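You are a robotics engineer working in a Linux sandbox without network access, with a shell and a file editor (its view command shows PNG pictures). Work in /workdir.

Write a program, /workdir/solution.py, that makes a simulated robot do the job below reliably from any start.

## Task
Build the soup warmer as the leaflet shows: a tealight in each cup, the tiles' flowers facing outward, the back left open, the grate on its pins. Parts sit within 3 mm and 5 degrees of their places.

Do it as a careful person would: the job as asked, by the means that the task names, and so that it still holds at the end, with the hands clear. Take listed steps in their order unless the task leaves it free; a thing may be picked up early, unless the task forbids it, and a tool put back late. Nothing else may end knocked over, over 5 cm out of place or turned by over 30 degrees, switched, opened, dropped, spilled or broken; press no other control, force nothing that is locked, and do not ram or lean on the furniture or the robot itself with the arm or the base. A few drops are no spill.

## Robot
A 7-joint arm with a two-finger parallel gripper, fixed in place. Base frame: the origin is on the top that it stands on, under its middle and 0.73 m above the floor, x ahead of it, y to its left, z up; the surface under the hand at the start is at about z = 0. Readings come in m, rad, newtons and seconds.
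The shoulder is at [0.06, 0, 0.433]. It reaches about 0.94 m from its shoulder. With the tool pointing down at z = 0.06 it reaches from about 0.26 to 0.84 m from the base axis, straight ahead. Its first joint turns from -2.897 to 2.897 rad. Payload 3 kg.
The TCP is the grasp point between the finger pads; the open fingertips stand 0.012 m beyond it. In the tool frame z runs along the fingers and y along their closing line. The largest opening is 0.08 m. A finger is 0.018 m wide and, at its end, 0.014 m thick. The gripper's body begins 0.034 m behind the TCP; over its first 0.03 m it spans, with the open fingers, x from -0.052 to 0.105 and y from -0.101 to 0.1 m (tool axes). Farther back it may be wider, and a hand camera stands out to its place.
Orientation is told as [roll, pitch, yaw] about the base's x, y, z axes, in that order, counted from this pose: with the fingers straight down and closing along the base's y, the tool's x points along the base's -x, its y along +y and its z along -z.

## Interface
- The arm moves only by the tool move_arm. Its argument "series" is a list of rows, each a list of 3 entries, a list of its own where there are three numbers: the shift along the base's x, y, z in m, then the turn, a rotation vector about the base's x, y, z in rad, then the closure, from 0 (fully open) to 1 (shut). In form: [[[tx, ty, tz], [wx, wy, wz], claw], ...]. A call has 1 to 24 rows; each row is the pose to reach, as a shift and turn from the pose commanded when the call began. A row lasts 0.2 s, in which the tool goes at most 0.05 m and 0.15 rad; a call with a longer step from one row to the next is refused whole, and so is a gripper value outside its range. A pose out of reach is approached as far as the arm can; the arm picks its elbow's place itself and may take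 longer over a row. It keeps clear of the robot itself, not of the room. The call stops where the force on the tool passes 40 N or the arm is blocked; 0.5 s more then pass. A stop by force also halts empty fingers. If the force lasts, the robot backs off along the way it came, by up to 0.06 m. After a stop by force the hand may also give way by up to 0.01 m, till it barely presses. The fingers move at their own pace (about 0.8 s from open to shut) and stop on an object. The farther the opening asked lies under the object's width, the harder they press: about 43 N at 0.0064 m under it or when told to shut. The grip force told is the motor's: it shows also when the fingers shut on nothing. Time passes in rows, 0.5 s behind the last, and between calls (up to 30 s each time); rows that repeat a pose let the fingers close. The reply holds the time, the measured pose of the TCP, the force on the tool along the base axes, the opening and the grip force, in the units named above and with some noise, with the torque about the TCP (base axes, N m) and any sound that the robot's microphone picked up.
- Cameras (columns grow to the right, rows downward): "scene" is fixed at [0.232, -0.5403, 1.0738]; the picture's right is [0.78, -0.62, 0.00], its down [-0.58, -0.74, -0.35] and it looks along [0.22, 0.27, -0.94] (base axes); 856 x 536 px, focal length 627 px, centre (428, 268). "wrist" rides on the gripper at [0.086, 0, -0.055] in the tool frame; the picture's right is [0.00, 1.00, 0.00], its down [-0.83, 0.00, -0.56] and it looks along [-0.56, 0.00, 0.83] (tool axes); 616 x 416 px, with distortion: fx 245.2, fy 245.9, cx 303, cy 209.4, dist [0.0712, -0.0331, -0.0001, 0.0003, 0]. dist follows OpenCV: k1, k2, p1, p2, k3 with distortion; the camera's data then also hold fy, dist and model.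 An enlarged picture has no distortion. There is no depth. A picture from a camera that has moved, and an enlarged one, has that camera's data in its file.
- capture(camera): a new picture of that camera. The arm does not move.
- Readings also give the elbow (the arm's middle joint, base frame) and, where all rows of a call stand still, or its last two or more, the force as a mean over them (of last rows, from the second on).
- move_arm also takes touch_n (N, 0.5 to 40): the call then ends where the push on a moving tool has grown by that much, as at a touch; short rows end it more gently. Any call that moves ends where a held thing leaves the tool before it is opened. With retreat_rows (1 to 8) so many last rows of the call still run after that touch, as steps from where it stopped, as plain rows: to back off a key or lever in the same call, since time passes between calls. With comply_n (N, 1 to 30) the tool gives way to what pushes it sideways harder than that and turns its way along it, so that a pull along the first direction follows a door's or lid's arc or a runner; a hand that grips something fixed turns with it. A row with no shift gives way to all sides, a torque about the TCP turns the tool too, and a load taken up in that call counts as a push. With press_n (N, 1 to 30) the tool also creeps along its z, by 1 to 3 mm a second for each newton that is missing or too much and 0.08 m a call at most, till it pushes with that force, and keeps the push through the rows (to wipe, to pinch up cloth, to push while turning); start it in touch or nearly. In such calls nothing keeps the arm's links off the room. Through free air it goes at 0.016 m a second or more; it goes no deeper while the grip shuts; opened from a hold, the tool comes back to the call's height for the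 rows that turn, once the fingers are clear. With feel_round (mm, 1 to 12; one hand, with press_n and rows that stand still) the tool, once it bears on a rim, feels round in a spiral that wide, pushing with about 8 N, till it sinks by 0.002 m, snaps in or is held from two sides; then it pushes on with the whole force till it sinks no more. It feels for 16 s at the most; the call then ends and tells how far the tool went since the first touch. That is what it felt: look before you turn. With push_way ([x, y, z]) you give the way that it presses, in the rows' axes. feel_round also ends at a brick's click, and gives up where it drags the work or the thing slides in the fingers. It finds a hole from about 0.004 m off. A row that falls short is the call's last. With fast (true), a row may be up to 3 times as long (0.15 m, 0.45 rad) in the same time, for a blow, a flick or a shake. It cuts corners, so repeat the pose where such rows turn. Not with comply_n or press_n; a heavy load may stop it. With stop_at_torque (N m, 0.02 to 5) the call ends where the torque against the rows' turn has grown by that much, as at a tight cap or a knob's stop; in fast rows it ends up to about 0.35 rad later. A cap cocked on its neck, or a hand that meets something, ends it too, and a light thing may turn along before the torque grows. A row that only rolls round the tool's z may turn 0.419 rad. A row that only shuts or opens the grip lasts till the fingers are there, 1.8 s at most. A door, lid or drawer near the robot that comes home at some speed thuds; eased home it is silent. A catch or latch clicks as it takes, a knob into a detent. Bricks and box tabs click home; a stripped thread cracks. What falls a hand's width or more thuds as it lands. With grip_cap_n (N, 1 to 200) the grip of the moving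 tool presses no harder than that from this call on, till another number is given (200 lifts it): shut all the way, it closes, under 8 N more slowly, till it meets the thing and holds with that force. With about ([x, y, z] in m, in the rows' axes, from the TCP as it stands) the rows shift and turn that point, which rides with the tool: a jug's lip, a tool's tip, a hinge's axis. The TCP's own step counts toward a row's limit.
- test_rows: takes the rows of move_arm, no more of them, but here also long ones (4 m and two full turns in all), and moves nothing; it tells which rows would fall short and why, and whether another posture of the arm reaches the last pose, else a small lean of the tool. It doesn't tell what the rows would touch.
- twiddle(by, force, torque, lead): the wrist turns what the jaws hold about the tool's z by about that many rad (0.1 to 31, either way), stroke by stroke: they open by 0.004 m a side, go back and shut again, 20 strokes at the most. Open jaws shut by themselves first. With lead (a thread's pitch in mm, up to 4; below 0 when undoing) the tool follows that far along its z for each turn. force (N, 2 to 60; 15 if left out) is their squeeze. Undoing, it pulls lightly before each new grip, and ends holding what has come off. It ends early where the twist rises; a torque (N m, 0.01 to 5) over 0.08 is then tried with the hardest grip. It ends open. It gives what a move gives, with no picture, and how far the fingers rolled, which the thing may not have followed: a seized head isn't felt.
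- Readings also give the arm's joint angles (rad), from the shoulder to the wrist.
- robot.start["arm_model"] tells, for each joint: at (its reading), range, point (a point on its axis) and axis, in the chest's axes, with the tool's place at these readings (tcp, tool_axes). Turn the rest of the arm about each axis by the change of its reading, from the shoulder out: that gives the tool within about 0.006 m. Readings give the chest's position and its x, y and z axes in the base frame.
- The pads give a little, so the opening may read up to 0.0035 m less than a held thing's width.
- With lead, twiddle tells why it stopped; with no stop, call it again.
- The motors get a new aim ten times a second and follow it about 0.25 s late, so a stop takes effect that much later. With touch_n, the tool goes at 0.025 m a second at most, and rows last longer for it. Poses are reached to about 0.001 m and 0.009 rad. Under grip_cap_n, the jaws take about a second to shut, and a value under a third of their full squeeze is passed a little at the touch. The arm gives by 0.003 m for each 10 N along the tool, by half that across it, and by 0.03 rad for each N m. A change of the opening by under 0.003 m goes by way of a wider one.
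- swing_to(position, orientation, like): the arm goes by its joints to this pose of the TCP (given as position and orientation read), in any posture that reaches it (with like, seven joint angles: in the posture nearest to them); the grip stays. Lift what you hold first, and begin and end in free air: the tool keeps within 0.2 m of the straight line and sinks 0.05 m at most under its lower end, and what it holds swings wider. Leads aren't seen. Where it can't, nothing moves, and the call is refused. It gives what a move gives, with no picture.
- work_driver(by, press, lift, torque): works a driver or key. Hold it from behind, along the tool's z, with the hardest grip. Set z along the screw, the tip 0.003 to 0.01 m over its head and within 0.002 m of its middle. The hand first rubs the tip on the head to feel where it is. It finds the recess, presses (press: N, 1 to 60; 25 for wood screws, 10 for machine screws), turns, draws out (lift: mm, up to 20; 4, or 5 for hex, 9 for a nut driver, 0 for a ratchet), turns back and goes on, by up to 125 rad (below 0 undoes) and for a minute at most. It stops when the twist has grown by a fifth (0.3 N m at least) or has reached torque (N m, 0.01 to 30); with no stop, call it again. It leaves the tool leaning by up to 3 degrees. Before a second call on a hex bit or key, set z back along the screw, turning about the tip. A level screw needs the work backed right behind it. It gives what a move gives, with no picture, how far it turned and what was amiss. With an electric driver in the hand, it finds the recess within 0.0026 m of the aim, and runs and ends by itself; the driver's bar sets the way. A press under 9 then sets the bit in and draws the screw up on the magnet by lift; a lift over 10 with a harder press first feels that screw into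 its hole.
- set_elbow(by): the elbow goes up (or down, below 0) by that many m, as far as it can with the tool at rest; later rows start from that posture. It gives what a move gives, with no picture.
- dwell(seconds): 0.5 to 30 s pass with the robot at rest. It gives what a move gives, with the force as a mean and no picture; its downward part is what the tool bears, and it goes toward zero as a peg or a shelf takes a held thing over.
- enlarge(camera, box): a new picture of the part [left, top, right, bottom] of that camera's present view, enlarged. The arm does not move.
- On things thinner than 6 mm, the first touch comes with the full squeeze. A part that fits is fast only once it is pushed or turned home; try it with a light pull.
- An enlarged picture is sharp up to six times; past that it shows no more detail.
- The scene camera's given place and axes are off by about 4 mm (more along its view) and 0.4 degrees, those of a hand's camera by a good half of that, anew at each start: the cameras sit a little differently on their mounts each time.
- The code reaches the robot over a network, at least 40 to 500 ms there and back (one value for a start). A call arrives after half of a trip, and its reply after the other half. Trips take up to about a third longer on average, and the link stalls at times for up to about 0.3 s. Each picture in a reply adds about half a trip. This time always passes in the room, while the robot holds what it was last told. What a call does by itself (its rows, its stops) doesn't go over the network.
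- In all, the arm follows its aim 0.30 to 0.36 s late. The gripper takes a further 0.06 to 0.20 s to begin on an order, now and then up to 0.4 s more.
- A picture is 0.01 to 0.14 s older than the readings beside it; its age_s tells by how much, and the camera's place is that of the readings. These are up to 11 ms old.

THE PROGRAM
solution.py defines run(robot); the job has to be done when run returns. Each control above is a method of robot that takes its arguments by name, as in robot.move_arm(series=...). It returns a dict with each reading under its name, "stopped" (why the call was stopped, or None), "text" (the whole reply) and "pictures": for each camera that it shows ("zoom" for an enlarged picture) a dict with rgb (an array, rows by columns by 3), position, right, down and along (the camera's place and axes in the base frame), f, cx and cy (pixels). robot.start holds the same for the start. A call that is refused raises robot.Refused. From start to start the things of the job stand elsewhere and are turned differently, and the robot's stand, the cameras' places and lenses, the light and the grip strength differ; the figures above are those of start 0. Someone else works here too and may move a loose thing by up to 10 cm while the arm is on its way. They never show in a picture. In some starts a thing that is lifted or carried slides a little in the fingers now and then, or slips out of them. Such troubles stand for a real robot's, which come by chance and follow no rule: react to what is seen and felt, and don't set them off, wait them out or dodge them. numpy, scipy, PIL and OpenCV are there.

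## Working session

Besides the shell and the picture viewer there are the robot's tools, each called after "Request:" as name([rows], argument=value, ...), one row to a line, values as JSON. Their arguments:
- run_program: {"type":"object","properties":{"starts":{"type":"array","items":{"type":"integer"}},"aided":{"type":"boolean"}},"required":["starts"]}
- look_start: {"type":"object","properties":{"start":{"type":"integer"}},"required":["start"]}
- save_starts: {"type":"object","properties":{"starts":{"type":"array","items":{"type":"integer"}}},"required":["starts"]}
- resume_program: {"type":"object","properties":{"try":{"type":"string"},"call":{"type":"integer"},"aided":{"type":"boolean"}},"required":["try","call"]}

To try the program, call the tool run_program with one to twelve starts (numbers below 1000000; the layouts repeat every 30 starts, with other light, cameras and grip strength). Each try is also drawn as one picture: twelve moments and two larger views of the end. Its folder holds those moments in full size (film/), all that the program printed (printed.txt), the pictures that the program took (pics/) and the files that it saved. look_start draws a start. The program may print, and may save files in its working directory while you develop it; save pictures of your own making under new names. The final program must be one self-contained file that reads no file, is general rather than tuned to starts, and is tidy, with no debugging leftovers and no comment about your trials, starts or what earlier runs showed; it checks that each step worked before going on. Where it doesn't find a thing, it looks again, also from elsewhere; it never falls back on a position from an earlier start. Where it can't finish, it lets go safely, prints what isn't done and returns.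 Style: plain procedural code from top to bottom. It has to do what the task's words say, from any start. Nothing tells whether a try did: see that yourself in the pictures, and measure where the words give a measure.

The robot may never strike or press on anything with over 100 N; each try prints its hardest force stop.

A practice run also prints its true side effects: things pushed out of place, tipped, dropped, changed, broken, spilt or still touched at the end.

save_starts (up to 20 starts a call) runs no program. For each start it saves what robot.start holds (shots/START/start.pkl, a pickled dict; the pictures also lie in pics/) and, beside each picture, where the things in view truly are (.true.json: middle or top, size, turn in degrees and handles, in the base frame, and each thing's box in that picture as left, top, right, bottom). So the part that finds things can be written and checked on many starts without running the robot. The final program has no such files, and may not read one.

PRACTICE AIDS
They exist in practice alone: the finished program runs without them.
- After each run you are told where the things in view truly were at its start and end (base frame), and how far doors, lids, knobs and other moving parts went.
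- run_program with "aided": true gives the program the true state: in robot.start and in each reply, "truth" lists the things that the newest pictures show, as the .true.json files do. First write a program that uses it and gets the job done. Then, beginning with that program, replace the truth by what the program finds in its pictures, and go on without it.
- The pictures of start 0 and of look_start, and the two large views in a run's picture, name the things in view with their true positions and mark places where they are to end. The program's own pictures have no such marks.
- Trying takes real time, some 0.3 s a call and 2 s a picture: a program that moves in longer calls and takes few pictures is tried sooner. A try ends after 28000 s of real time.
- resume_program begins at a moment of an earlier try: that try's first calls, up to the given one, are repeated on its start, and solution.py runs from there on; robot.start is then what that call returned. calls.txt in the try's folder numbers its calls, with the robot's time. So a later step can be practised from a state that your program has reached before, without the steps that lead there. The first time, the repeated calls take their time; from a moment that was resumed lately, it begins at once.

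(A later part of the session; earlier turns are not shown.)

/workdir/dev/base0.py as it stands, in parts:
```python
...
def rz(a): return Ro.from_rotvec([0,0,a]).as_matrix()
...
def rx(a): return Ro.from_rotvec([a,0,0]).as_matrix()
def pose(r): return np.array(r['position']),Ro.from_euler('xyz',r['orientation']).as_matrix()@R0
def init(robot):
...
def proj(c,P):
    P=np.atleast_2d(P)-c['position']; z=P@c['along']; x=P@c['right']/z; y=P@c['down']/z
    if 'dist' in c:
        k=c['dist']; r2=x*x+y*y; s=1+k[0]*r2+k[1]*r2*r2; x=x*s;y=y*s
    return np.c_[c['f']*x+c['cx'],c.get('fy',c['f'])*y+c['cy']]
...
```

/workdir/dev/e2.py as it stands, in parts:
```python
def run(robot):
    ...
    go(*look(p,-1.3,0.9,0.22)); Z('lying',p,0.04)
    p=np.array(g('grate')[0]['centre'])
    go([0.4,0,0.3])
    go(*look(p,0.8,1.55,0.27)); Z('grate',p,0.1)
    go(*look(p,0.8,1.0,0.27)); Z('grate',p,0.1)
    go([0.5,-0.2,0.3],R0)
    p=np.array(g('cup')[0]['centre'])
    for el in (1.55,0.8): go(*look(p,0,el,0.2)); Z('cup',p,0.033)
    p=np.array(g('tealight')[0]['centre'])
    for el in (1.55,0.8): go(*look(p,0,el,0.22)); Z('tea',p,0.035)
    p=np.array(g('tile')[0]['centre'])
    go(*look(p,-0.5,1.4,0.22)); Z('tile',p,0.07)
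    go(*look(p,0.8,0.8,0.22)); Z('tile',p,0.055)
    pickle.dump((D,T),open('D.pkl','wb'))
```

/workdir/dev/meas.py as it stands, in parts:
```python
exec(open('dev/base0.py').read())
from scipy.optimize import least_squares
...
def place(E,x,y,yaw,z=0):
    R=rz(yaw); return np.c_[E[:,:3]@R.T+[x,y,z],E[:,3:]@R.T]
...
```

View /workdir/v/a.png

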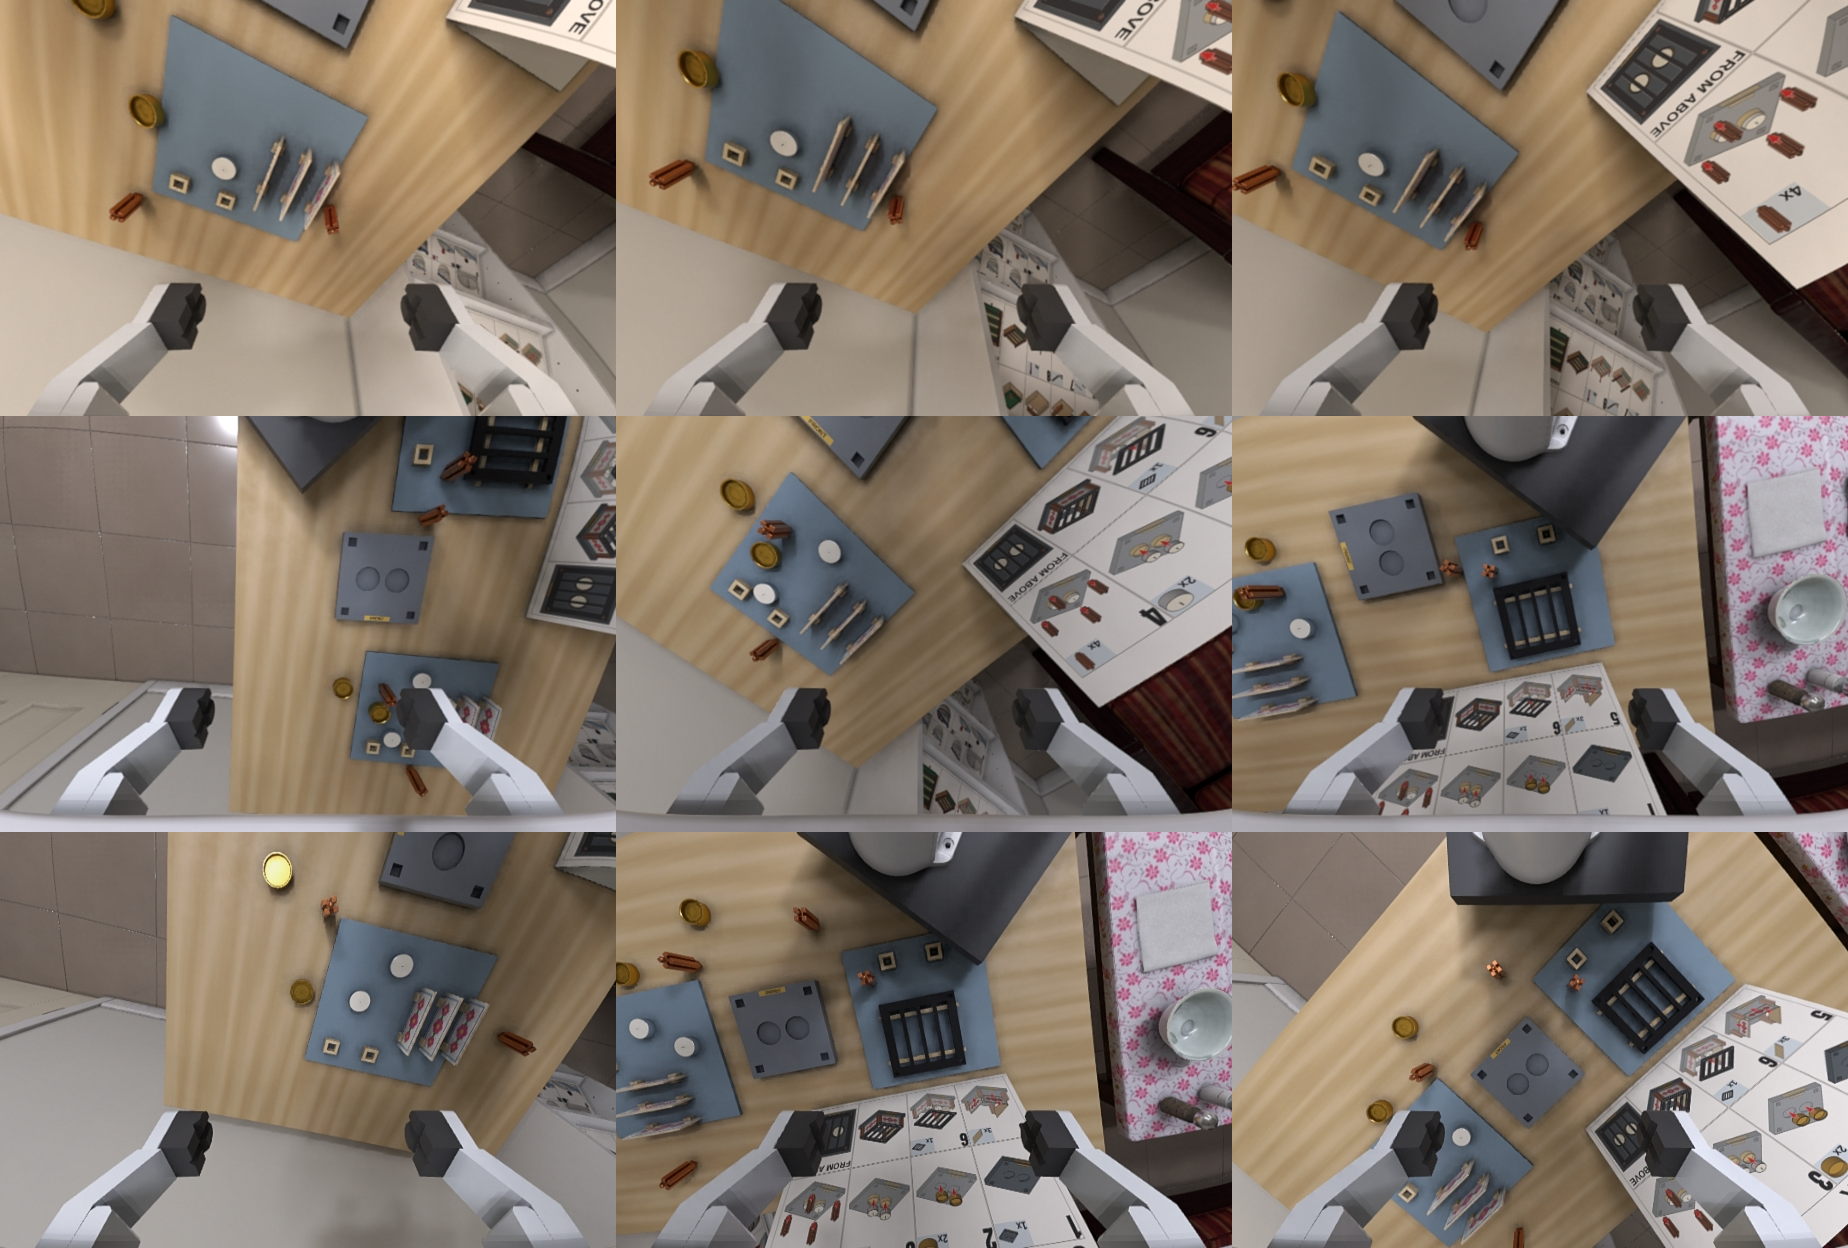

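```bash
cd /workdir; cat > dev/col.py <<'EOF'
exec(open('dev/base0.py').read())
import glob
def truth(s):
    th=json.load(open(f'shots/{s%30}/pics/000_scene.true.json'))['things']
    return th
def feat(rgb):
    l=np.log(cv2.GaussianBlur(rgb.astype(np.float32),(0,0),0.6)+6)
    return np.dstack([l[...,0]-l[...,1],l[...,1]-l[...,2],l.mean(2)])
allp={}
for d in sorted(glob.glob('runs/00[78]_*')):
    D=pickle.load(open(d+'/D.pkl','rb')); s=int(d.split('start')[1])
    T={}
    for _,_,t in D:
        for x in t: T[tuple(x['centre'])]=x
    T=list(T.values())
    F=[feat(c['rgb']) for c,_,_ in D]
    A=np.vstack([f[:270].reshape(-1,3) for f in F]); A=A[(A[:,1]>0.15)&(A[:,0]>0)&(A[:,0]<A[:,1])&(A[:,2]>4.2)]
    ref=np.median(A,0); print(s,ref,[np.round(np.median(f[(abs(f[...,:2]-ref[:2])<.07).all(2)],0),2).tolist() for f in F[::2]])
    rng=np.random.default_rng(0)
    for (c,_,_),f in zip(D,F):
        for t in T:
            n=t['name'].split()[-1]; C=np.array(t['centre']); r=rng.uniform(-1,1,(60,3)); R=rz(np.radians(t['yaw']))
            if n=='post': P=C+r*[.005,.005,.005 if t['tilt'] else .024]
            elif n=='cup': P=C+r*[.013,.013,0]+[0,0,.008]
            elif n=='tealight': P=C+r*[.01,.01,0]+[0,0,.008]
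            elif n=='base': P=C+(r*[.05,.05,0]+[0,0,.011])@R.T
            elif n=='grate': P=C+(r*[.05,.003,0]+[0,.065,.004])@R.T
            elif n=='tile':
                if (c['position']-C)@R[:,1]>-.2: continue
                P=C+(r*[.006,0,.002]+[0,-.002,.009])@R.T
            elif n=='board': P=C+(r*[.1,.005,0]+[0,-.125,-.003])@R.T
            else: continue
            u=proj(c,P).round().astype(int); ok=(u[:,0]>0)&(u[:,0]<615)&(u[:,1]>0)&(u[:,1]<262)
            if ok.all() and (n!='board' or C[0]>.5): allp.setdefault(n,[]).append(f[u[:,1],u[:,0]]-ref)
        b=[t for t in T if 'base' in t['name']][0]
        P=np.r_[b['centre'][:2],0]+rng.uniform(-1,1,(200,3))*[.2,.2,0]; u=proj(c,P).round().astype(int); u=u[(u[:,0]>0)&(u[:,0]<615)&(u[:,1]>0)&(u[:,1]<262)]
        v=f[u[:,1],u[:,0]]-ref; allp.setdefault('table',[]).append(v[(abs(v[:,:2])<.2).all(1)])
im=np.full((600,1400,3),255,np.uint8)
col=dict(table=(0,160,0),post=(0,0,200),cup=(0,170,230),tealight=(160,160,160),base=(120,0,120),grate=(0,0,0),tile=(255,0,255),board=(255,100,0))
for n in col:
    v=np.vstack(allp[n]); print(n,len(v),np.percentile(v,[3,50,97],axis=0).T.round(2).tolist())
    for a in v[::max(1,len(v)//2500)]:
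        cv2.circle(im,(int(200+a[0]*400),int(300-a[1]*250)),1,col[n],-1); cv2.circle(im,(int(1200+a[2]*200),int(300-a[1]*250)),1,col[n],-1)
for t in np.arange(-1,1.3,.25):
    cv2.putText(im,str(t),(int(200+t*400),595),0,.4,0); cv2.putText(im,str(t),(0,int(300-t*250)),0,.4,0); cv2.putText(im,str(t*2),(int(1200+t*400),580),0,.4,0)
cv2.imwrite('v/a.png',im)
EOF
python3 dev/col.py
```

```text
0 [0.155  0.252  4.8596] [[0.15000000596046448, 0.25, 4.96999979019165], [0.1599999964237213, 0.25999999046325684, 4.690000057220459], [0.1599999964237213, 0.25999999046325684, 4.809999942779541], [0.15000000596046448, 0.25999999046325684, 4.860000133514404]]
12 [0.1108 0.227  4.8787] [[0.11999999731779099, 0.23999999463558197, 4.840000152587891], [0.10999999940395355, 0.23000000417232513, 4.840000152587891], [0.10999999940395355, 0.2199999988079071, 4.940000057220459], [0.10999999940395355, 0.23000000417232513, 4.840000152587891]]
13 [0.1526 0.2423 5.0066] [[0.15000000596046448, 0.25, 5.070000171661377], [0.1599999964237213, 0.25, 4.889999866485596], [0.15000000596046448, 0.23999999463558197, 5.010000228881836], [0.15000000596046448, 0.25, 4.940000057220459]]
14 [0.1538 0.2268 4.8014] [[0.1599999964237213, 0.23000000417232513, 4.75], [0.1599999964237213, 0.23000000417232513, 4.739999771118164], [0.1599999964237213, 0.23000000417232513, 4.710000038146973], [0.15000000596046448, 0.23000000417232513, 4.840000152587891]]
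17 [0.1881 0.3025 4.8874] [[0.1899999976158142, 0.30000001192092896, 4.949999809265137], [0.1899999976158142, 0.3100000023841858, 4.960000038146973], [0.1899999976158142, 0.3100000023841858, 4.789999961853027], [0.1899999976158142, 0.30000001192092896, 4.829999923706055]]
21 [0.1459 0.2288 4.8838] [[0.15000000596046448, 0.23000000417232513, 4.760000228881836], [0.15000000596046448, 0.23999999463558197, 4.769999980926514], [0.15000000596046448, 0.23000000417232513, 4.860000133514404], [0.14000000059604645, 0.23000000417232513, 4.940000057220459]]
24 [0.1467 0.249  4.8839] [[0.14000000059604645, 0.23999999463558197, 5.010000228881836], [0.15000000596046448, 0.25999999046325684, 4.739999771118164], [0.1599999964237213, 0.25999999046325684, 4.599999904632568], [0.14000000059604645, 0.23999999463558197, 5.039999961853027]]
9 [0.1411 0.2228 4.8906] [[0.15000000596046448, 0.23000000417232513, 4.75], [0.14000000059604645, 0.23000000417232513, 4.880000114440918], [0.14000000059604645, 0.2199999988079071, 4.869999885559082], [0.14000000059604645, 0.2199999988079071, 5.019999980926514]]
table 4251 [[-0.06, 0.0, 0.03], [-0.15, -0.0, 0.05], [-0.7, -0.08, 0.25]]
post 5460 [[0.09, 0.39, 0.71], [-0.06, 0.23, 0.71], [-1.75, -0.88, -0.05]]
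cup 3000 [[-0.16, 0.13, 0.31], [-0.25, 0.74, 1.46], [-1.61, -0.66, 0.46]]
tealight 2520 [[-0.13, -0.12, -0.1], [-0.22, -0.21, -0.18], [0.0, 0.33, 0.51]]
base 1380 [[-0.2, -0.18, -0.17], [-0.34, -0.31, -0.29], [-0.72, -0.34, -0.06]]
grate 1440 [[-0.24, -0.13, -0.09], [-0.36, -0.31, -0.26], [-1.72, -1.46, -0.62]]
tile 1380 [[-0.1, 0.1, 0.69], [-0.57, -0.28, 0.05], [-0.75, -0.24, 0.09]]
board 1080 [[-0.29, -0.27, 0.15], [-0.37, -0.36, 0.79], [-0.93, -0.14, 0.08]]/workdir/dev/col.py:33: RuntimeWarning: invalid value encountered in cast
  u=proj(c,P).round().astype(int); ok=(u[:,0]>0)&(u[:,0]<615)&(u[:,1]>0)&(u[:,1]<262)
```

View /workdir/v/a.png

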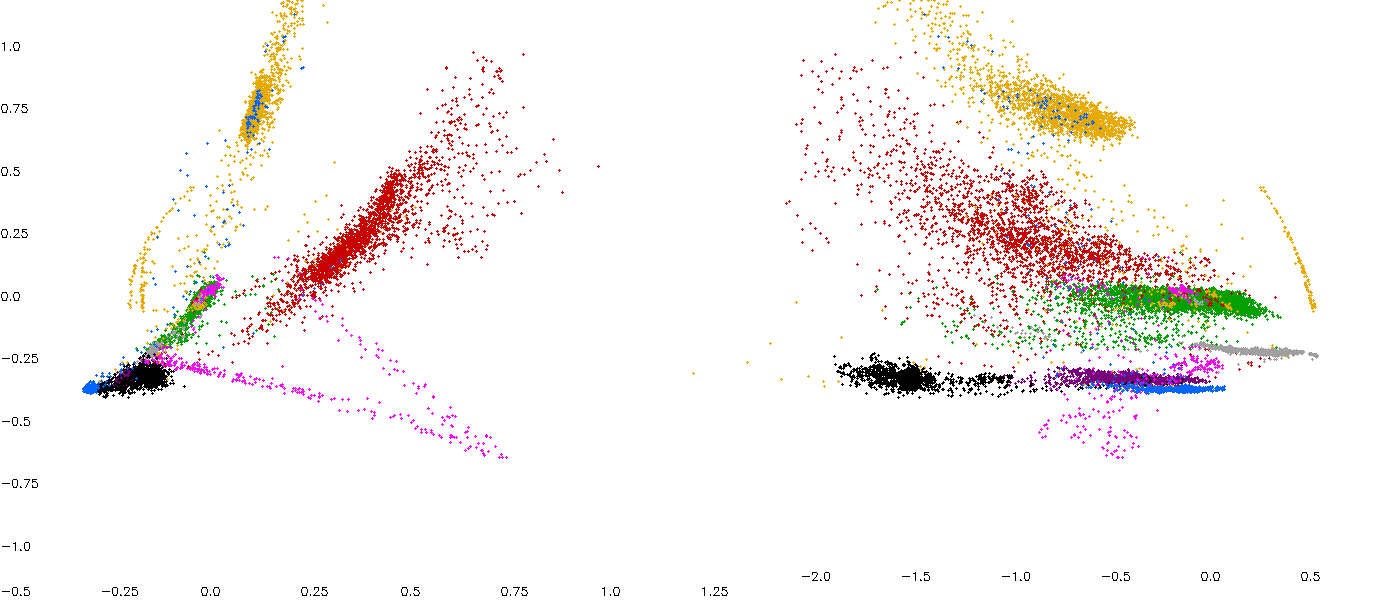

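```bash
cd /workdir; mkdir -p src
cat > src/1_geometry.py <<'EOF'
"""Builds the soup warmer: cups, tealights, posts, tiles, grate, in the leaflet's order.

Parts are found by their colours in the hand camera's pictures and measured by fitting their
edges. Each is looked at again before it is gripped, in the fingers before it is put in, and in
its place afterwards. Lengths are in metres, and poses are 4 x 4 matrices. A part's frame is at its
middle; the hand's frame is at the TCP, with z toward the wrist and x away from the camera.
"""
import cv2
import numpy as np
from scipy import ndimage
from scipy.spatial.transform import Rotation

MM = 0.001
DEG = np.pi / 180
world = {}


# ---------------------------------------------------------------- poses

def frame(place=(0, 0, 0), yaw=0.0, pitch=0.0, roll=0.0):
    pose = np.eye(4)
    pose[:3, :3] = Rotation.from_euler("xyz", [roll, pitch, yaw]).as_matrix()
    pose[:3, 3] = place
    return pose


def nudge(step):
    """The pose made of a shift and a rotation vector."""
    pose = np.eye(4)
    pose[:3, :3] = Rotation.from_rotvec(step[3:6]).as_matrix()
    pose[:3, 3] = step[:3]
    return pose


def shifted(pose, x=0.0, y=0.0, z=0.0):
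    moved = pose.copy()
    moved[..., :3, 3] += (x, y, z)
    return moved


def difference(target, pose):
    """The shift and the rotation vector, in the base axes, that lead from pose to target."""
    turn = Rotation.from_matrix(target[:3, :3] @ pose[:3, :3].T).as_rotvec()
    return target[:3, 3] - pose[:3, 3], turn


def apply(pose, points):
    return np.asarray(points) @ pose[:3, :3].T + pose[:3, 3]


def heading(pose):
    return np.arctan2(-pose[0, 1], pose[1, 1])


def tilt(pose):
    return np.arccos(np.clip(pose[2, 2], -1, 1))


def apart(first, second):
    return np.linalg.norm(first[:3, 3] - second[:3, 3])


def unit(vectors):
    return vectors / (np.linalg.norm(vectors, axis=-1, keepdims=True) + 1e-12)


inv = np.linalg.inv


# ---------------------------------------------------------------- shapes (given in mm)

def box(x, y, z):
    """A solid: its middle, its half sizes and whether it is round."""
    spans = np.array([x, y, z], float) * MM
    return spans.mean(1), np.abs(spans[:, 1] - spans[:, 0]) / 2, False


def cylinder(radius, z):
    return box((-radius, radius), (-radius, radius), z)[:2] + (True,)


def ring(count):
    angles = np.arange(count) * 2 * np.pi / count
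    return np.c_[np.cos(angles), np.sin(angles), np.zeros(count)]


def corners(solid):
    middle, half, is_round = solid
    plan = ring(16) if is_round else np.array([[1, 1, 0], [-1, 1, 0], [-1, -1, 0], [1, -1, 0]])
    return middle + half * np.vstack([plan + [0, 0, 1], plan - [0, 0, 1]])


def within(solids, points):
    inside = np.zeros(len(points), bool)
    for middle, half, is_round in solids:
        local = np.abs(points - middle) / half
        inside |= (local < 1).all(1) & (not is_round or np.hypot(local[:, 0], local[:, 1]) < 1)
    return inside


def edge_samples(points, tangents, first, second, bevel):
    """Rows of point, tangent, the normals of the two faces that meet there, and edge radius."""
    columns = np.broadcast_arrays(points, tangents, first, second)
    return np.c_[np.hstack(columns), np.full(len(points), bevel * MM)]


def circle_edges(middle, radius, count, up=1, side=1, bevel=0.0):
    """The rim of a round body (side 1), or a line on a flat face (side 0)."""
    out, face = ring(count), np.array([0.0, 0.0, up])
    return edge_samples((np.array(middle) + radius * out) * MM, np.cross(face, out), face,
                        out if side else face, bevel)


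def rectangle_edges(middle, half, spacing):
    """The outline of a rectangle on a face that looks up."""
    points = corners((np.array(middle) * MM, np.array([*half, 0]) * MM, False))[:4]
    lines = []
    for start, end in zip(points, np.roll(points, 1, 0)):
        count = max(2, round(np.linalg.norm(end - start) / MM / spacing))
        along = (np.arange(count)[:, None] + 1) / (count + 1)
        lines.append(edge_samples(start + along * (end - start), unit(end - start),
                                  [0, 0, 1], [0, 0, 1], 0))
    return np.vstack(lines)


def box_edges(solids, spacing, bevel):
    """The outer edges of a body made of boxes."""
    lines, axes = [], np.eye(3)
    for middle, half, _ in solids:
        for axis in range(3):
            count = max(2, round(2 * half[axis] / MM / spacing))
            along = (2 * (np.arange(count)[:, None] + 1) / (count + 1) - 1) * axes[axis]
            for first in (axes[axis - 1], -axes[axis - 1]):
                for second in (axes[axis - 2], -axes[axis - 2]):
                    points = middle + half * (along + first + second)
                    seam = within(solids, points + 0.1 * MM * (first - second))
                    seam |= within(solids, points + 0.1 * MM * (second - first))
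                    lines.append(edge_samples(points, axes[axis], first, second, bevel)[~seam])
    return np.vstack(lines)


def posed_edges(pose, edges):
    directions = edges[:, 3:12].reshape(-1, 3) @ pose[:3, :3].T
    return np.c_[apply(pose, edges[:, :3]), directions.reshape(-1, 9), edges[:, 12]]


SIGNS = [(-1, -1), (1, -1), (1, 1), (-1, 1)]
SOCKETS = [(65 * x, 65 * y) for x, y in SIGNS]
RECESSES = [(-28, 0), (28, 0)]
LABEL = (0, -75.6, 11.2)
FLOWERS = [(-31, 9), (0, 13), (31, 9)]
TILE_FACE = frame((0, -2 * MM, 0), roll=90 * DEG)

BASE = [box((-82.5, 82.5), (-82.5, 82.5), (-11, 11))]
CUP = [cylinder(22.2, (-9, 9))]
TEALIGHT = [cylinder(19, (-8, 8))]
POST = [box((2.5 * x, 10 * x), (2.5 * y, 10 * y), (-25.5, 28.5)) for x, y in SIGNS] + [
    box((-5, 5), (-5, 5), (-25.5, 28.5)), box((-7, 7), (-7, 7), (-35.3, -25.5)),
    cylinder(3.5, (28.5, 36.5))]
TILE = [box((-59.5, 59.5), (-2, 2), (-25, 25))]
GRATE = [box(x, (-57, 57), (-4.5, 4.5)) for x in ((-74, -57), (-36, -28), (-4, 4), (28, 36), (57, 74))] + [
    box((-74, 74), (57 * side, 74 * side), (-4.5, 4.5)) for side in (-1, 1)]

# For each kind: its solids, half size, edges, colour, the patches that show this colour, how many
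# turns about its z look alike, and how many the kit holds.
KINDS = {
    "base": dict(
        solids=BASE, half=(82.5, 82.5, 11), colour="slate", alike=4, count=1,
        patches=[corners(BASE[0])[:4]],
        edges=np.vstack([box_edges(BASE, 7, 0.7), rectangle_edges(LABEL, (25.2, 4.6), 5)]
                        + [rectangle_edges((x, y, 10.8), (7.4, 7.4), 3) for x, y in SOCKETS])),
    "cup": dict(
        solids=CUP, half=(22.2, 22.2, 9), colour="gold", alike=24, count=2,
        patches=[corners(CUP[0])],
        edges=np.vstack([circle_edges((0, 0, 9), 22.2, 60, bevel=0.4),
                         circle_edges((0, 0, -9), 22.2, 60, up=-1, bevel=0.8)])),
    "tealight": dict(
        solids=TEALIGHT, half=(19, 19, 8), colour="white", alike=24, count=2,
        patches=[corners(TEALIGHT[0])[:16]],
        edges=circle_edges((0, 0, 8), 19, 60)),
    "post": dict(
        solids=POST, half=(10, 10, 36.5), colour="copper", alike=4, count=4,
        patches=[corners(solid) for solid in POST],
        edges=box_edges(POST[:-1], 2.5, 0.3)),
    "tile": dict(
        solids=TILE, half=(59.5, 2, 25), colour="pink", alike=1, count=3,
        patches=[apply(TILE_FACE, (ring(12) * radius + [x, 0, 0]) * MM) for x, radius in FLOWERS],
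        edges=np.vstack([box_edges(TILE, 2.5, 0.3)] + [
            posed_edges(TILE_FACE, circle_edges((x, 0, 0), 0.33 * radius, 12, side=0))
            for x, radius in FLOWERS])),
    "grate": dict(
        solids=GRATE, half=(74, 74, 4.5), colour="black", alike=2, count=1,
        patches=[corners(solid) for solid in GRATE],
        edges=box_edges(GRATE, 5, 0.3)),
}


def height_under(kind, pose):
    """How far a part reaches below its middle."""
    half, up = np.array(KINDS[kind]["half"]) * MM, np.abs(pose[2, :3])
    if kind in ("cup", "tealight"):
        return half[0] * np.hypot(up[0], up[1]) + half[2] * up[2]
    return half @ up


def finger_solids(gap):
    inner = gap / MM / 2
    return [box((-width, width), (side * inner, side * (inner + thickness)), z)
            for side in (-1, 1)
            for width, thickness, z in ((9, 14.5, (-12, 6)), (10, 21, (6, 20)), (11, 27, (20, 36)))]


HAND = [box((-24, 24), (-103, 103), (34, 60)), box((-32, 32), (-103, 103), (60, 105)),
        box((30, 54), (-24, 24), (45, 88)), box((-105, -75), (-20, 20), (48, 66)),
        box((-113, -30), (-20, 20), (64, 98)), cylinder(48, (105, 200))]
PLINTH = box((-195, 153), (-136, 216), (0, 101))
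EOF
cat > src/2_vision.py <<'EOF'


# ---------------------------------------------------------------- pictures

def make_view(picture):
    """A picture without distortion, with its camera's pose and what the hand hides of it."""
    rgb, f, centre = picture["rgb"], picture["f"], np.array([picture["cx"], picture["cy"]]) - 0.5
    if "dist" in picture:
        lens = np.array([[f, 0, centre[0]], [0, picture["fy"], centre[1]], [0, 0, 1]])
        plain = np.array([[f, 0, centre[0]], [0, f, centre[1]], [0, 0, 1]])
        rgb = cv2.undistort(rgb, lens, np.array(picture["dist"], float), None, plain)
    given = np.eye(4)
    given[:3] = np.array([picture[key] for key in ("right", "down", "along", "position")]).T
    lab = cv2.cvtColor(rgb.astype(np.float32) / 255, cv2.COLOR_RGB2Lab)
    logs = np.log(cv2.GaussianBlur(rgb.astype(np.float32), (0, 0), 0.7) + 6)
    view = dict(given=given, f=f, centre=centre, size=np.array(rgb.shape[1::-1]),
                hand=world["hand"], gap=world["gap"], lab=cv2.GaussianBlur(lab, (0, 0), 0.8),
                tones=np.dstack([-np.diff(logs, axis=2), logs.mean(2)]))
    hidden = np.zeros(rgb.shape[:2], np.uint8)
    for solid in finger_solids(view["gap"]) + HAND[:1]:
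        paint(hidden, project(view, apply(view["hand"], corners(solid))), 1)
    view["open"] = cv2.dilate(hidden, np.ones((7, 7), np.uint8)) == 0
    return view


def camera_of(view):
    return view["given"] @ world["mount"]


def project(view, points, camera=None):
    camera = camera_of(view) if camera is None else camera
    local = (np.asarray(points) - camera[:3, 3]) @ camera[:3, :3]
    return view["centre"] + view["f"] * local[..., :2] / np.maximum(local[..., 2:], MM)


def pixels_per_metre(view, point):
    camera = camera_of(view)
    return view["f"] / max((point - camera[:3, 3]) @ camera[:3, 2], MM)


def paint(image, points, value):
    hull = cv2.convexHull(np.round(np.clip(points, -1e4, 1e4) * 16).astype(np.int32))
    cv2.fillConvexPoly(image, hull, value, cv2.LINE_8, 4)


def sample(image, pixels):
    """The image's values at these pixels (rows by columns by 2), 0 outside it."""
    pixels = np.clip(pixels, -1e4, 1e4).astype(np.float32)
    return cv2.remap(image.astype(np.float32, copy=False), pixels, None, cv2.INTER_LINEAR)


def shows(view, colour):
    """Where a picture shows a colour. Colours are told by how they differ from the table's."""
    red, yellow, light = np.moveaxis(view["tones"] - world["wood"], 2, 0)
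    rules = {
        "wood": lambda: (np.abs(red) < 0.06) & (np.abs(yellow) < 0.11),
        "blue": lambda: (red < -0.225) & (yellow < -0.25) & (light > -1.2),
        "slate": lambda: (np.abs(red + 0.18) < 0.045) & (np.abs(yellow + 0.33) < 0.07) & (light > -1.1),
        "white": lambda: (np.abs(red + 0.12) < 0.055) & (np.abs(yellow + 0.21) < 0.07) & (light > -0.4),
        "black": lambda: (light < -0.95) & (yellow < -0.12) & (red < 0.05),
        "copper": lambda: (red - 0.45 * yellow > 0.13) & (yellow > -0.15) & (red > 0.1),
        "gold": lambda: (yellow - 1.6 * red > 0.22) & (yellow > -0.1),
        "pink": lambda: (red > 0.08) & (yellow < -0.25),
    }
    return rules[colour]() & view["open"]


# ---------------------------------------------------------------- the map of the table

CELL = 2 * MM
MAP_CORNER = np.array([-0.25, -0.85])
MAP_POINTS = MAP_CORNER + CELL * np.dstack(np.meshgrid(np.arange(700), np.arange(850)))


def cells(points):
    return (np.asarray(points)[..., :2] - MAP_CORNER) / CELL


def lookup(grid, points):
    index = np.rint(cells(points)).astype(int)
    return grid[np.clip(index[..., 1], 0, grid.shape[0] - 1), np.clip(index[..., 0], 0, grid.shape[1] - 1)]


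def disc(radius):
    size = 2 * round(radius / CELL) + 1
    return cv2.getStructuringElement(cv2.MORPH_ELLIPSE, (size, size))


def votes(views, masks, height):
    """For each cell of the map at a height: how many pictures mark it, and how many see it."""
    points = np.dstack([MAP_POINTS, np.full(MAP_POINTS.shape[:2], height)]).astype(np.float32)
    total = sum(sample(np.dstack([mask, view["open"]]), project(view, points))
                for view, mask in zip(views, masks))
    return total[..., 0], total[..., 1]


def learn_wood(views):
    """The table's colour: the commonest warm one within the arm's reach."""
    ahead = MAP_POINTS[::5, ::5]
    ahead = ahead[(ahead[..., 0] > 0.2) & (np.linalg.norm(ahead, axis=2) < 0.8)]
    ahead = np.c_[ahead, np.zeros(len(ahead))][None]
    tones = np.vstack([sample(view["tones"], project(view, ahead))[sample(view["open"], project(view, ahead)) == 1]
                       for view in views])
    warmth = tones[:, 0] + tones[:, 1]
    wood = np.median(tones[warmth > np.percentile(warmth, 70)], axis=0)
    for _ in range(4):
        wood = np.median(tones[np.abs(tones[:, :2] - wood[:2]).max(1) < 0.05], axis=0)
    world["wood"] = wood


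def map_mats(views):
    """The mats, and the heights of the low wooden holders on them."""
    blue, seen = votes(views, [shows(view, "blue") for view in views], 8 * MM)
    blue = cv2.morphologyEx((blue > 0.5 * seen + 0.1).astype(np.uint8), cv2.MORPH_OPEN, disc(6 * MM))
    mats = np.zeros(blue.shape, np.uint8)
    for outline in cv2.findContours(blue, cv2.RETR_EXTERNAL, cv2.CHAIN_APPROX_SIMPLE)[0]:
        if cv2.contourArea(cv2.convexHull(outline)) * CELL ** 2 > 0.02:
            paint(mats, outline[:, 0], 1)
    wood, seen = votes(views, [shows(view, "wood") | shows(view, "white") for view in views], 19 * MM)
    holders = (wood > 0.55 * seen + 0.1) & (cv2.erode(mats, disc(10 * MM)) > 0)
    world["ground"] = mats * np.float32(8 * MM)
    world["holders"] = cv2.dilate(holders.astype(np.uint8), disc(2 * MM)) * np.float32(21 * MM)


def map_tall_things(views):
    """Whatever large thing is neither table, mat nor part (leaflet, walls) is kept clear of."""
    table, _ = votes(views, [shows(view, "wood") for view in views], 0)
    table = cv2.morphologyEx((table > 0.6).astype(np.uint8), cv2.MORPH_OPEN, disc(12 * MM))
    table[world["ground"] > 0] = 1
    for part in world["parts"]:
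        paint(table, cells(apply(part["pose"], 1.3 * corners(BASE[0]))), 1)
    paint(table, cells(1.15 * corners(PLINTH)), 1)
    tall = cv2.morphologyEx(1 - table, cv2.MORPH_OPEN, disc(40 * MM))
    tall = cv2.dilate(tall, disc(16 * MM)) & (1 - table)
    world["tall"] = tall * np.float32(0.28)


# ---------------------------------------------------------------- fitting a part to pictures

def hidden(points, eye, pose, solids):
    """Which points have one of these solids between them and the eye."""
    back = inv(pose)
    points, eye = apply(back, points), apply(back, eye)
    ray = eye - points + 1e-9
    covered = np.zeros(len(points), bool)
    for middle, half, is_round in solids:
        start = points - middle
        low, high = (-half - start) / ray, (half - start) / ray
        near, far = np.minimum(low, high).max(1), np.maximum(low, high).min(1)
        if is_round:
            a, b = (ray[:, :2] ** 2).sum(1), (ray[:, :2] * start[:, :2]).sum(1)
            root = np.sqrt(np.maximum(b * b - a * ((start[:, :2] ** 2).sum(1) - half[0] ** 2), 0))
            near, far = np.maximum(near, (-b - root) / a), np.minimum(far, (root - b) / a)
        covered |= (near < far) & (far > 0) & (near < 1)
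    return covered


def visible_edges(part, pose, view):
    """The edge samples that a picture should show: points and tangents, and which are outlines."""
    model, eye = KINDS[part["kind"]], camera_of(view)[:3, 3]
    edges = posed_edges(pose, model["edges"])
    points, tangents, first, second, bevel = np.split(edges, [3, 6, 9, 12], axis=1)
    sight = unit(eye - points)
    facing = np.c_[(first * sight).sum(1), (second * sight).sum(1)]
    flat = (first * second).sum(1) > 0.5
    outline = (facing.min(1) < 0.03) | flat
    across = unit(np.cross(tangents, sight))
    across *= np.sign((across * (first + second)).sum(1))[:, None]
    shown = points + bevel * (np.where(outline[:, None], across, unit(first + second)) - first - second)
    pixels = project(view, shown)
    keep = (facing.max(1) > np.where(flat, 0.3, 0.02)) & ((pixels > 6) & (pixels < view["size"] - 7)).all(1)
    keep &= np.abs((tangents * sight).sum(1)) < 0.95
    if part["kind"] in ("base", "grate"):
        keep &= outline
    probe = points + 0.4 * MM * (first + second)
    keep &= ~hidden(probe, eye, pose, model["solids"])
    keep &= ~hidden(probe + 0.5 * MM * sight, eye, view["hand"], finger_solids(view["gap"] + MM) + HAND[:1])
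    for other in world["parts"]:
        if other is not part and other["kind"] != "base" and apart(other["pose"], pose) < 0.2:
            keep &= ~hidden(probe, eye, other["pose"], KINDS[other["kind"]]["solids"])
    back = inv(pose)
    return apply(back, shown[keep]), tangents[keep] @ back[:3, :3].T, outline[keep]


def match_edges(view, points, tangents, reach):
    """For each sample the clearest edge within reach across it: its pixel, normal and strength."""
    pixels = project(view, points)
    along = unit(project(view, points + 0.1 * MM * tangents) - pixels)
    normal = along[:, ::-1] * [-1, 1]
    steps = np.arange(-np.ceil(reach) - 1, np.ceil(reach) + 1.1, 0.5)
    line = pixels[:, None] + steps[:, None] * normal[:, None]
    profile = sum(sample(view["lab"], line + k * along[:, None]) for k in (-1.5, 0, 1.5)) / 3
    slope = np.linalg.norm((profile[:, 2:] - profile[:, :-2]) * [1, 1.6, 1.6], axis=2)
    before, here, after = slope[:, :-2], slope[:, 1:-1], slope[:, 2:]
    peaks = np.where((here >= before) & (here >= after), here, 0)
    best = np.argmax(peaks * np.exp(-(steps[2:-2] / reach) ** 2), axis=1)
    before, here, after, strength = (a[np.arange(len(best)), best] for a in (before, here, after, peaks))
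    offset = steps[2:-2][best] + 0.25 * np.clip((before - after) / (before - 2 * here + after - 1e-9), -1, 1)
    return pixels + offset[:, None] * normal, normal, strength


def fit(part, views, pose, sigma, reach=3 * MM, pivot=None):
    """Moves a pose until the part's edges meet those in the pictures.

    sigma tells how far it may be off, along and about the axes of pivot; with six more entries the
    camera's mount is fitted too. Gives the pose and the share of its outline that is seen there.
    """
    pivot = frame(pose[:3, 3]) if pivot is None else pivot
    local, mount, sigma = inv(pivot) @ pose, world["mount"], np.array(sigma)
    step, share = np.zeros(len(sigma)), 0.0

    def current(step):
        return pivot @ nudge(step) @ local, mount @ nudge(step[6:]) if len(step) > 6 else mount

    def misses(step):
        pose, seat = current(step)
        return np.concatenate([((project(view, apply(pose, points), view["given"] @ seat) - pixels) * normal).sum(1)
                               for view, points, pixels, normal, *_ in matches])

    for stage, shrink in enumerate((1, 1, 0.6, 0.35, 0.2, 0.1, 0.1)):
        pose, world["mount"] = current(step)
        if stage in (0, 2, 5):
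            edges = [visible_edges(part, pose, view) for view in views]
        matches = []
        for view, (points, tangents, outline) in zip(views, edges):
            if len(points):
                scale = pixels_per_metre(view, pose[:3, 3])
                span = max(2.0, shrink * reach * scale, 0.5 * MM * scale)
                pixels, normal, strength = match_edges(view, apply(pose, points), tangents @ pose[:3, :3].T, span)
                matches.append((view, points, pixels, normal, strength, outline, np.full(len(points), span)))
        if not matches:
            break
        strength, outline, span = (np.concatenate([match[k] for match in matches]) for k in (4, 5, 6))
        trust = np.clip(strength / 3 - 0.2, 0, 1) * np.where(outline, 1, 0.3)
        miss = misses(step)
        slopes = np.array([misses(step + 1e-5 * axis) - miss for axis in np.eye(len(step))]).T / 1e-5
        change = np.zeros(len(step))
        for _ in range(5):
            weight = trust / (1 + ((miss + slopes @ change) / (0.25 * span)) ** 2) * 300 / max(len(miss), 50)
            normal_matrix = slopes.T @ (weight[:, None] * slopes) + np.diag(sigma ** -2.0)
            change = -np.linalg.solve(normal_matrix, slopes.T @ (weight * miss) + step / sigma ** 2)
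        step = step + change
        good = (np.abs(miss + slopes @ change) < 0.5 * span) & (strength > 1.5)
        share = good[outline].sum() / max(outline.sum(), 25)
    pose, world["mount"] = current(step)
    return pose, share


def colour_share(kind, views, pose):
    """The share of the part's coloured patches that shows its colour, or None if out of sight."""
    found = total = whole = 0
    for view in views:
        outline = np.zeros(view["open"].shape, np.uint8)
        if draw_patches(outline, kind, pose, view):
            hull = cv2.convexHull(project(view, apply(pose, np.vstack(KINDS[kind]["patches"]))).astype(np.float32))
            if ((hull > 0) & (hull < view["size"])).all():
                found += (shows(view, KINDS[kind]["colour"]) & (outline > 0)).sum()
                total += (view["open"] & (outline > 0)).sum()
                whole += outline.sum()
    return found / total if total > 0.3 * whole else None


def draw_patches(image, kind, pose, view, scale=1.0, corner=0.0):
    """Paints the part's coloured patches; a tile has them on one side only."""
    if kind == "tile" and unit(pose[:3, 3] - camera_of(view)[:3, 3]) @ pose[:3, 1] < 0.15:
        return False
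    for patch in KINDS[kind]["patches"]:
        paint(image, (project(view, apply(pose, patch)) - corner) * scale, 1)
    return True


def resting_poses(kind):
    """The ways a part may rest, with its middle over the origin."""
    turn = {"cup": 1, "tealight": 1}.get(kind, 360 // KINDS[kind]["alike"])
    poses = [frame(yaw=yaw * DEG) for yaw in range(0, turn, 10)]
    if kind == "post":
        poses += [frame(yaw=yaw * DEG, pitch=90 * DEG) for yaw in range(0, 360, 10)]
    lift = 8 * MM if kind == "grate" else 0
    return [shifted(pose, z=height_under(kind, pose) + lift) for pose in poses]


def match_colour(kind, views, near, radius):
    """Poses within a radius of a place whose patches cover the part's colour, the best first."""
    ground = np.array([near[0], near[1], lookup(world["ground"], near)])
    size = max(KINDS[kind]["half"]) * MM
    grain = max(size / 30, 1.2 * MM)
    shifts = np.arange(-radius, radius + grain, grain)
    shifts = np.dstack([*np.meshgrid(shifts, shifts), np.zeros((len(shifts), len(shifts)))])
    poses = [shifted(pose, *ground) for pose in resting_poses(kind)]
    scores = np.zeros((len(poses), *shifts.shape[:2]))
    half, wide = int(1.6 * size / grain), int((1.6 * size + 1.6 * radius) / grain)
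    for view in views:
        evidence = (2.0 * shows(view, KINDS[kind]["colour"]) - view["open"]).astype(np.float32)
        scale = 1 / (grain * pixels_per_metre(view, ground))
        anchor = project(view, ground + [0, 0, 20 * MM])
        offsets = np.dstack(np.meshgrid(*[np.arange(-wide, wide + 1)] * 2))
        window = sample(evidence, anchor + offsets / scale)
        if window.max() <= 0:
            continue
        for pose, score in zip(poses, scores):
            template = np.zeros((2 * half + 1,) * 2, np.float32)
            if draw_patches(template, kind, pose, view, scale, anchor - half / scale):
                moves = (project(view, pose[:3, 3] + shifts) - project(view, pose[:3, 3])) * scale
                score += sample(cv2.matchTemplate(window, template, cv2.TM_CCORR), moves + wide - half)
    scores[:, np.linalg.norm(shifts, axis=2) > radius] = 0
    best = scores.reshape(len(poses), -1)
    return [shifted(poses[k], *shifts.reshape(-1, 3)[best[k].argmax()])
            for k in np.argsort(-best.max(1)) if best[k].max() > 0.7 * max(best.max(), 1)]


def locate(part, views, near, radius):
    """Finds a resting part near a place. Gives its pose, or None."""
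    kind, results = part["kind"], []
    guesses = match_colour(kind, views, near, radius)[:1]
    if guesses:
        guesses = match_colour(kind, views, guesses[0][:3, 3], 8 * MM)[:2]
    if guesses and kind == "post" and tilt(guesses[0]) > 1:
        guesses.append(guesses[0] @ frame(pitch=np.pi))
    if guesses and kind == "base":
        guesses = [guesses[0] @ frame(yaw=k * 90 * DEG) for k in range(4)]
        label = np.array([[[x, LABEL[1] + y, LABEL[2]] for x in range(-24, 25, 4)] for y in (-3, 0, 3)]) * MM
        guesses = [max(guesses, key=lambda pose: sum(
            sample(shows(view, "gold"), project(view, apply(pose, label))).sum() for view in views))]
    lean = 4 * DEG if kind in ("cup", "tealight") and len(views) > 1 else 0.2 * DEG
    rise = 0.2 * MM if kind == "base" else 3 * MM if len(views) > 1 else 1 * MM
    for guess in guesses:
        pose, share = fit(part, views, guess, [5 * MM, 5 * MM, rise, lean, lean, 10 * DEG], 4 * MM)
        if share > 0.5 and (colour_share(kind, views, pose) or 0) > 0.45:
            results.append((share, pose))
    return max(results, key=lambda result: result[0])[1] if results else None


def parts_of(kind):
    return [part for part in world["parts"] if part["kind"] == kind]


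def discover(kind, views):
    """Adds the parts of a kind that the pictures show and that are not yet known."""
    model = KINDS[kind]
    height = {"tile": 33, "base": 22, "grate": 24, "tealight": 21}.get(kind, 15) * MM
    masks = []
    for view in views:
        known = np.zeros(view["open"].shape, np.uint8)
        for part in parts_of(kind):
            draw_patches(known, kind, part["pose"], view)
        masks.append(shows(view, model["colour"]) & (cv2.dilate(known, np.ones((5, 5), np.uint8)) == 0))
    marked, seen = votes(views, masks, height)
    size = min(model["half"][0], 10 if kind == "tile" else 60) * MM
    likely = cv2.GaussianBlur(marked / (seen + 0.3), (0, 0), 0.6 * size / CELL)
    likely[world["tall"] > 0] = 0
    paint(likely, cells(corners(PLINTH) * 0.9), 0)
    for _ in range(model["count"] + 4):
        if len(parts_of(kind)) >= model["count"] or likely.max() < (0.04 if kind == "tile" else 0.15):
            break
        near = MAP_POINTS[np.unravel_index(likely.argmax(), likely.shape)]
        part = dict(kind=kind, placed=False)
        pose = locate(part, views, near, 22 * MM if kind == "tile" else max(size, 35 * MM))
        paint(likely, cells(near + 2 * size * ring(12)[:, :2]), 0)
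        if pose is not None:
            paint(likely, cells(apply(pose, corners((0, np.array(model["half"]) * MM + 12 * MM, False)))), 0)
            if all(apart(pose, other["pose"]) > 15 * MM for other in parts_of(kind)):
                part["pose"] = pose
                world["parts"].append(part)
EOF
cat > dev/tsurvey.py <<'EOF'
import pickle,glob,sys,time,json
for f in ('1_geometry','2_vision'): exec(compile(open(f'src/{f}.py').read(),f,'exec'))
np.set_printoptions(precision=1,suppress=True,linewidth=200)
NAME={'base':'base','cup':'cup','tealight':'tealight','post':'post','tile':'tile','grate':'grate'}
ims=[]
for d in sorted(glob.glob('runs/00[78]_*')):
    if len(sys.argv)>1 and d.split('start')[1] not in sys.argv[1:]: continue
    D=pickle.load(open(d+'/D.pkl','rb')); t0=time.time()
    T=list({tuple(x['centre']):x for _,_,t in D for x in t}.values())
    world.clear(); world.update(mount=np.eye(4),gap=0.08,parts=[],tall=np.zeros(MAP_POINTS.shape[:2],np.float32))
    views=[]
    for c,(p,R),_ in D:
        H=np.eye(4); H[:3,:3]=R@np.diag([-1,1,-1]); H[:3,3]=p; world['hand']=H; views.append(make_view(c))
    learn_wood(views); map_mats(views)
    for k in ('base','grate'): discover(k,views)
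    b=parts_of('base')[0]
    b['pose'],s=fit(b,views,b['pose'],[5e-3,5e-3,2e-4,1e-3,1e-3,.1]+[.003]*3+[.005]*3,4e-3)
    map_tall_things(views)
    for k in ('post','cup','tealight','tile'): discover(k,views)
    o=''
    for p in world['parts']:
        t=min([t for t in T if p['kind'] in t['name']],key=lambda t:np.linalg.norm(t['centre']-p['pose'][:3,3]))
        per=360 if p['kind']=='base' else 360/KINDS[p['kind']]['alike']
        o+=' %s%s'%(p['kind'][:2],np.round((p['pose'][:3,3]-t['centre'])*1000).astype(int))+('' if per==15 else '%d'%((heading(p['pose'])/DEG-t['yaw']+per/2)%per-per/2))+('L' if tilt(p['pose'])>1 else '')
    print(d[-7:],len(world['parts']),'%.1fs'%(time.time()-t0),world['mount'][:3,3]*1000,o)
    im=np.dstack([world['ground']*20000,world['holders']*12000,world['tall']*400]).astype(np.uint8)
    for p in world['parts']:
        for s in KINDS[p['kind']]['solids']: paint(im,cells(apply(p['pose'],corners(s))),(255,255,255))
    ims.append(cv2.resize(im[::-1],None,fx=.5,fy=.5,interpolation=cv2.INTER_AREA))
while len(ims)%4: ims.append(ims[0]*0)
cv2.imwrite('v/a.png',np.vstack([np.hstack(ims[i:i+4]) for i in range(0,len(ims),4)]))
EOF
python3 dev/tsurvey.py
```

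```text
_start0 9 24.1s [-2.1  3.5 -7.4]  ba[ 1 -2  0]0 gr[ 0 -1 -9]0 po[ 0 -3 -1]-44L po[ 1 -3 -3]3 po[ 1 -2  0]0 po[ 0 -1  0]2 cu[ 1 -5 -4] cu[ 2 -2 -1] ti[ 3 -7  4]2Traceback (most recent call last):
  File "/workdir/dev/tsurvey.py", line 16, in <module>
    b=parts_of('base')[0]
      ~~~~~~~~~~~~~~~~^^^
IndexError: list index out of range
```

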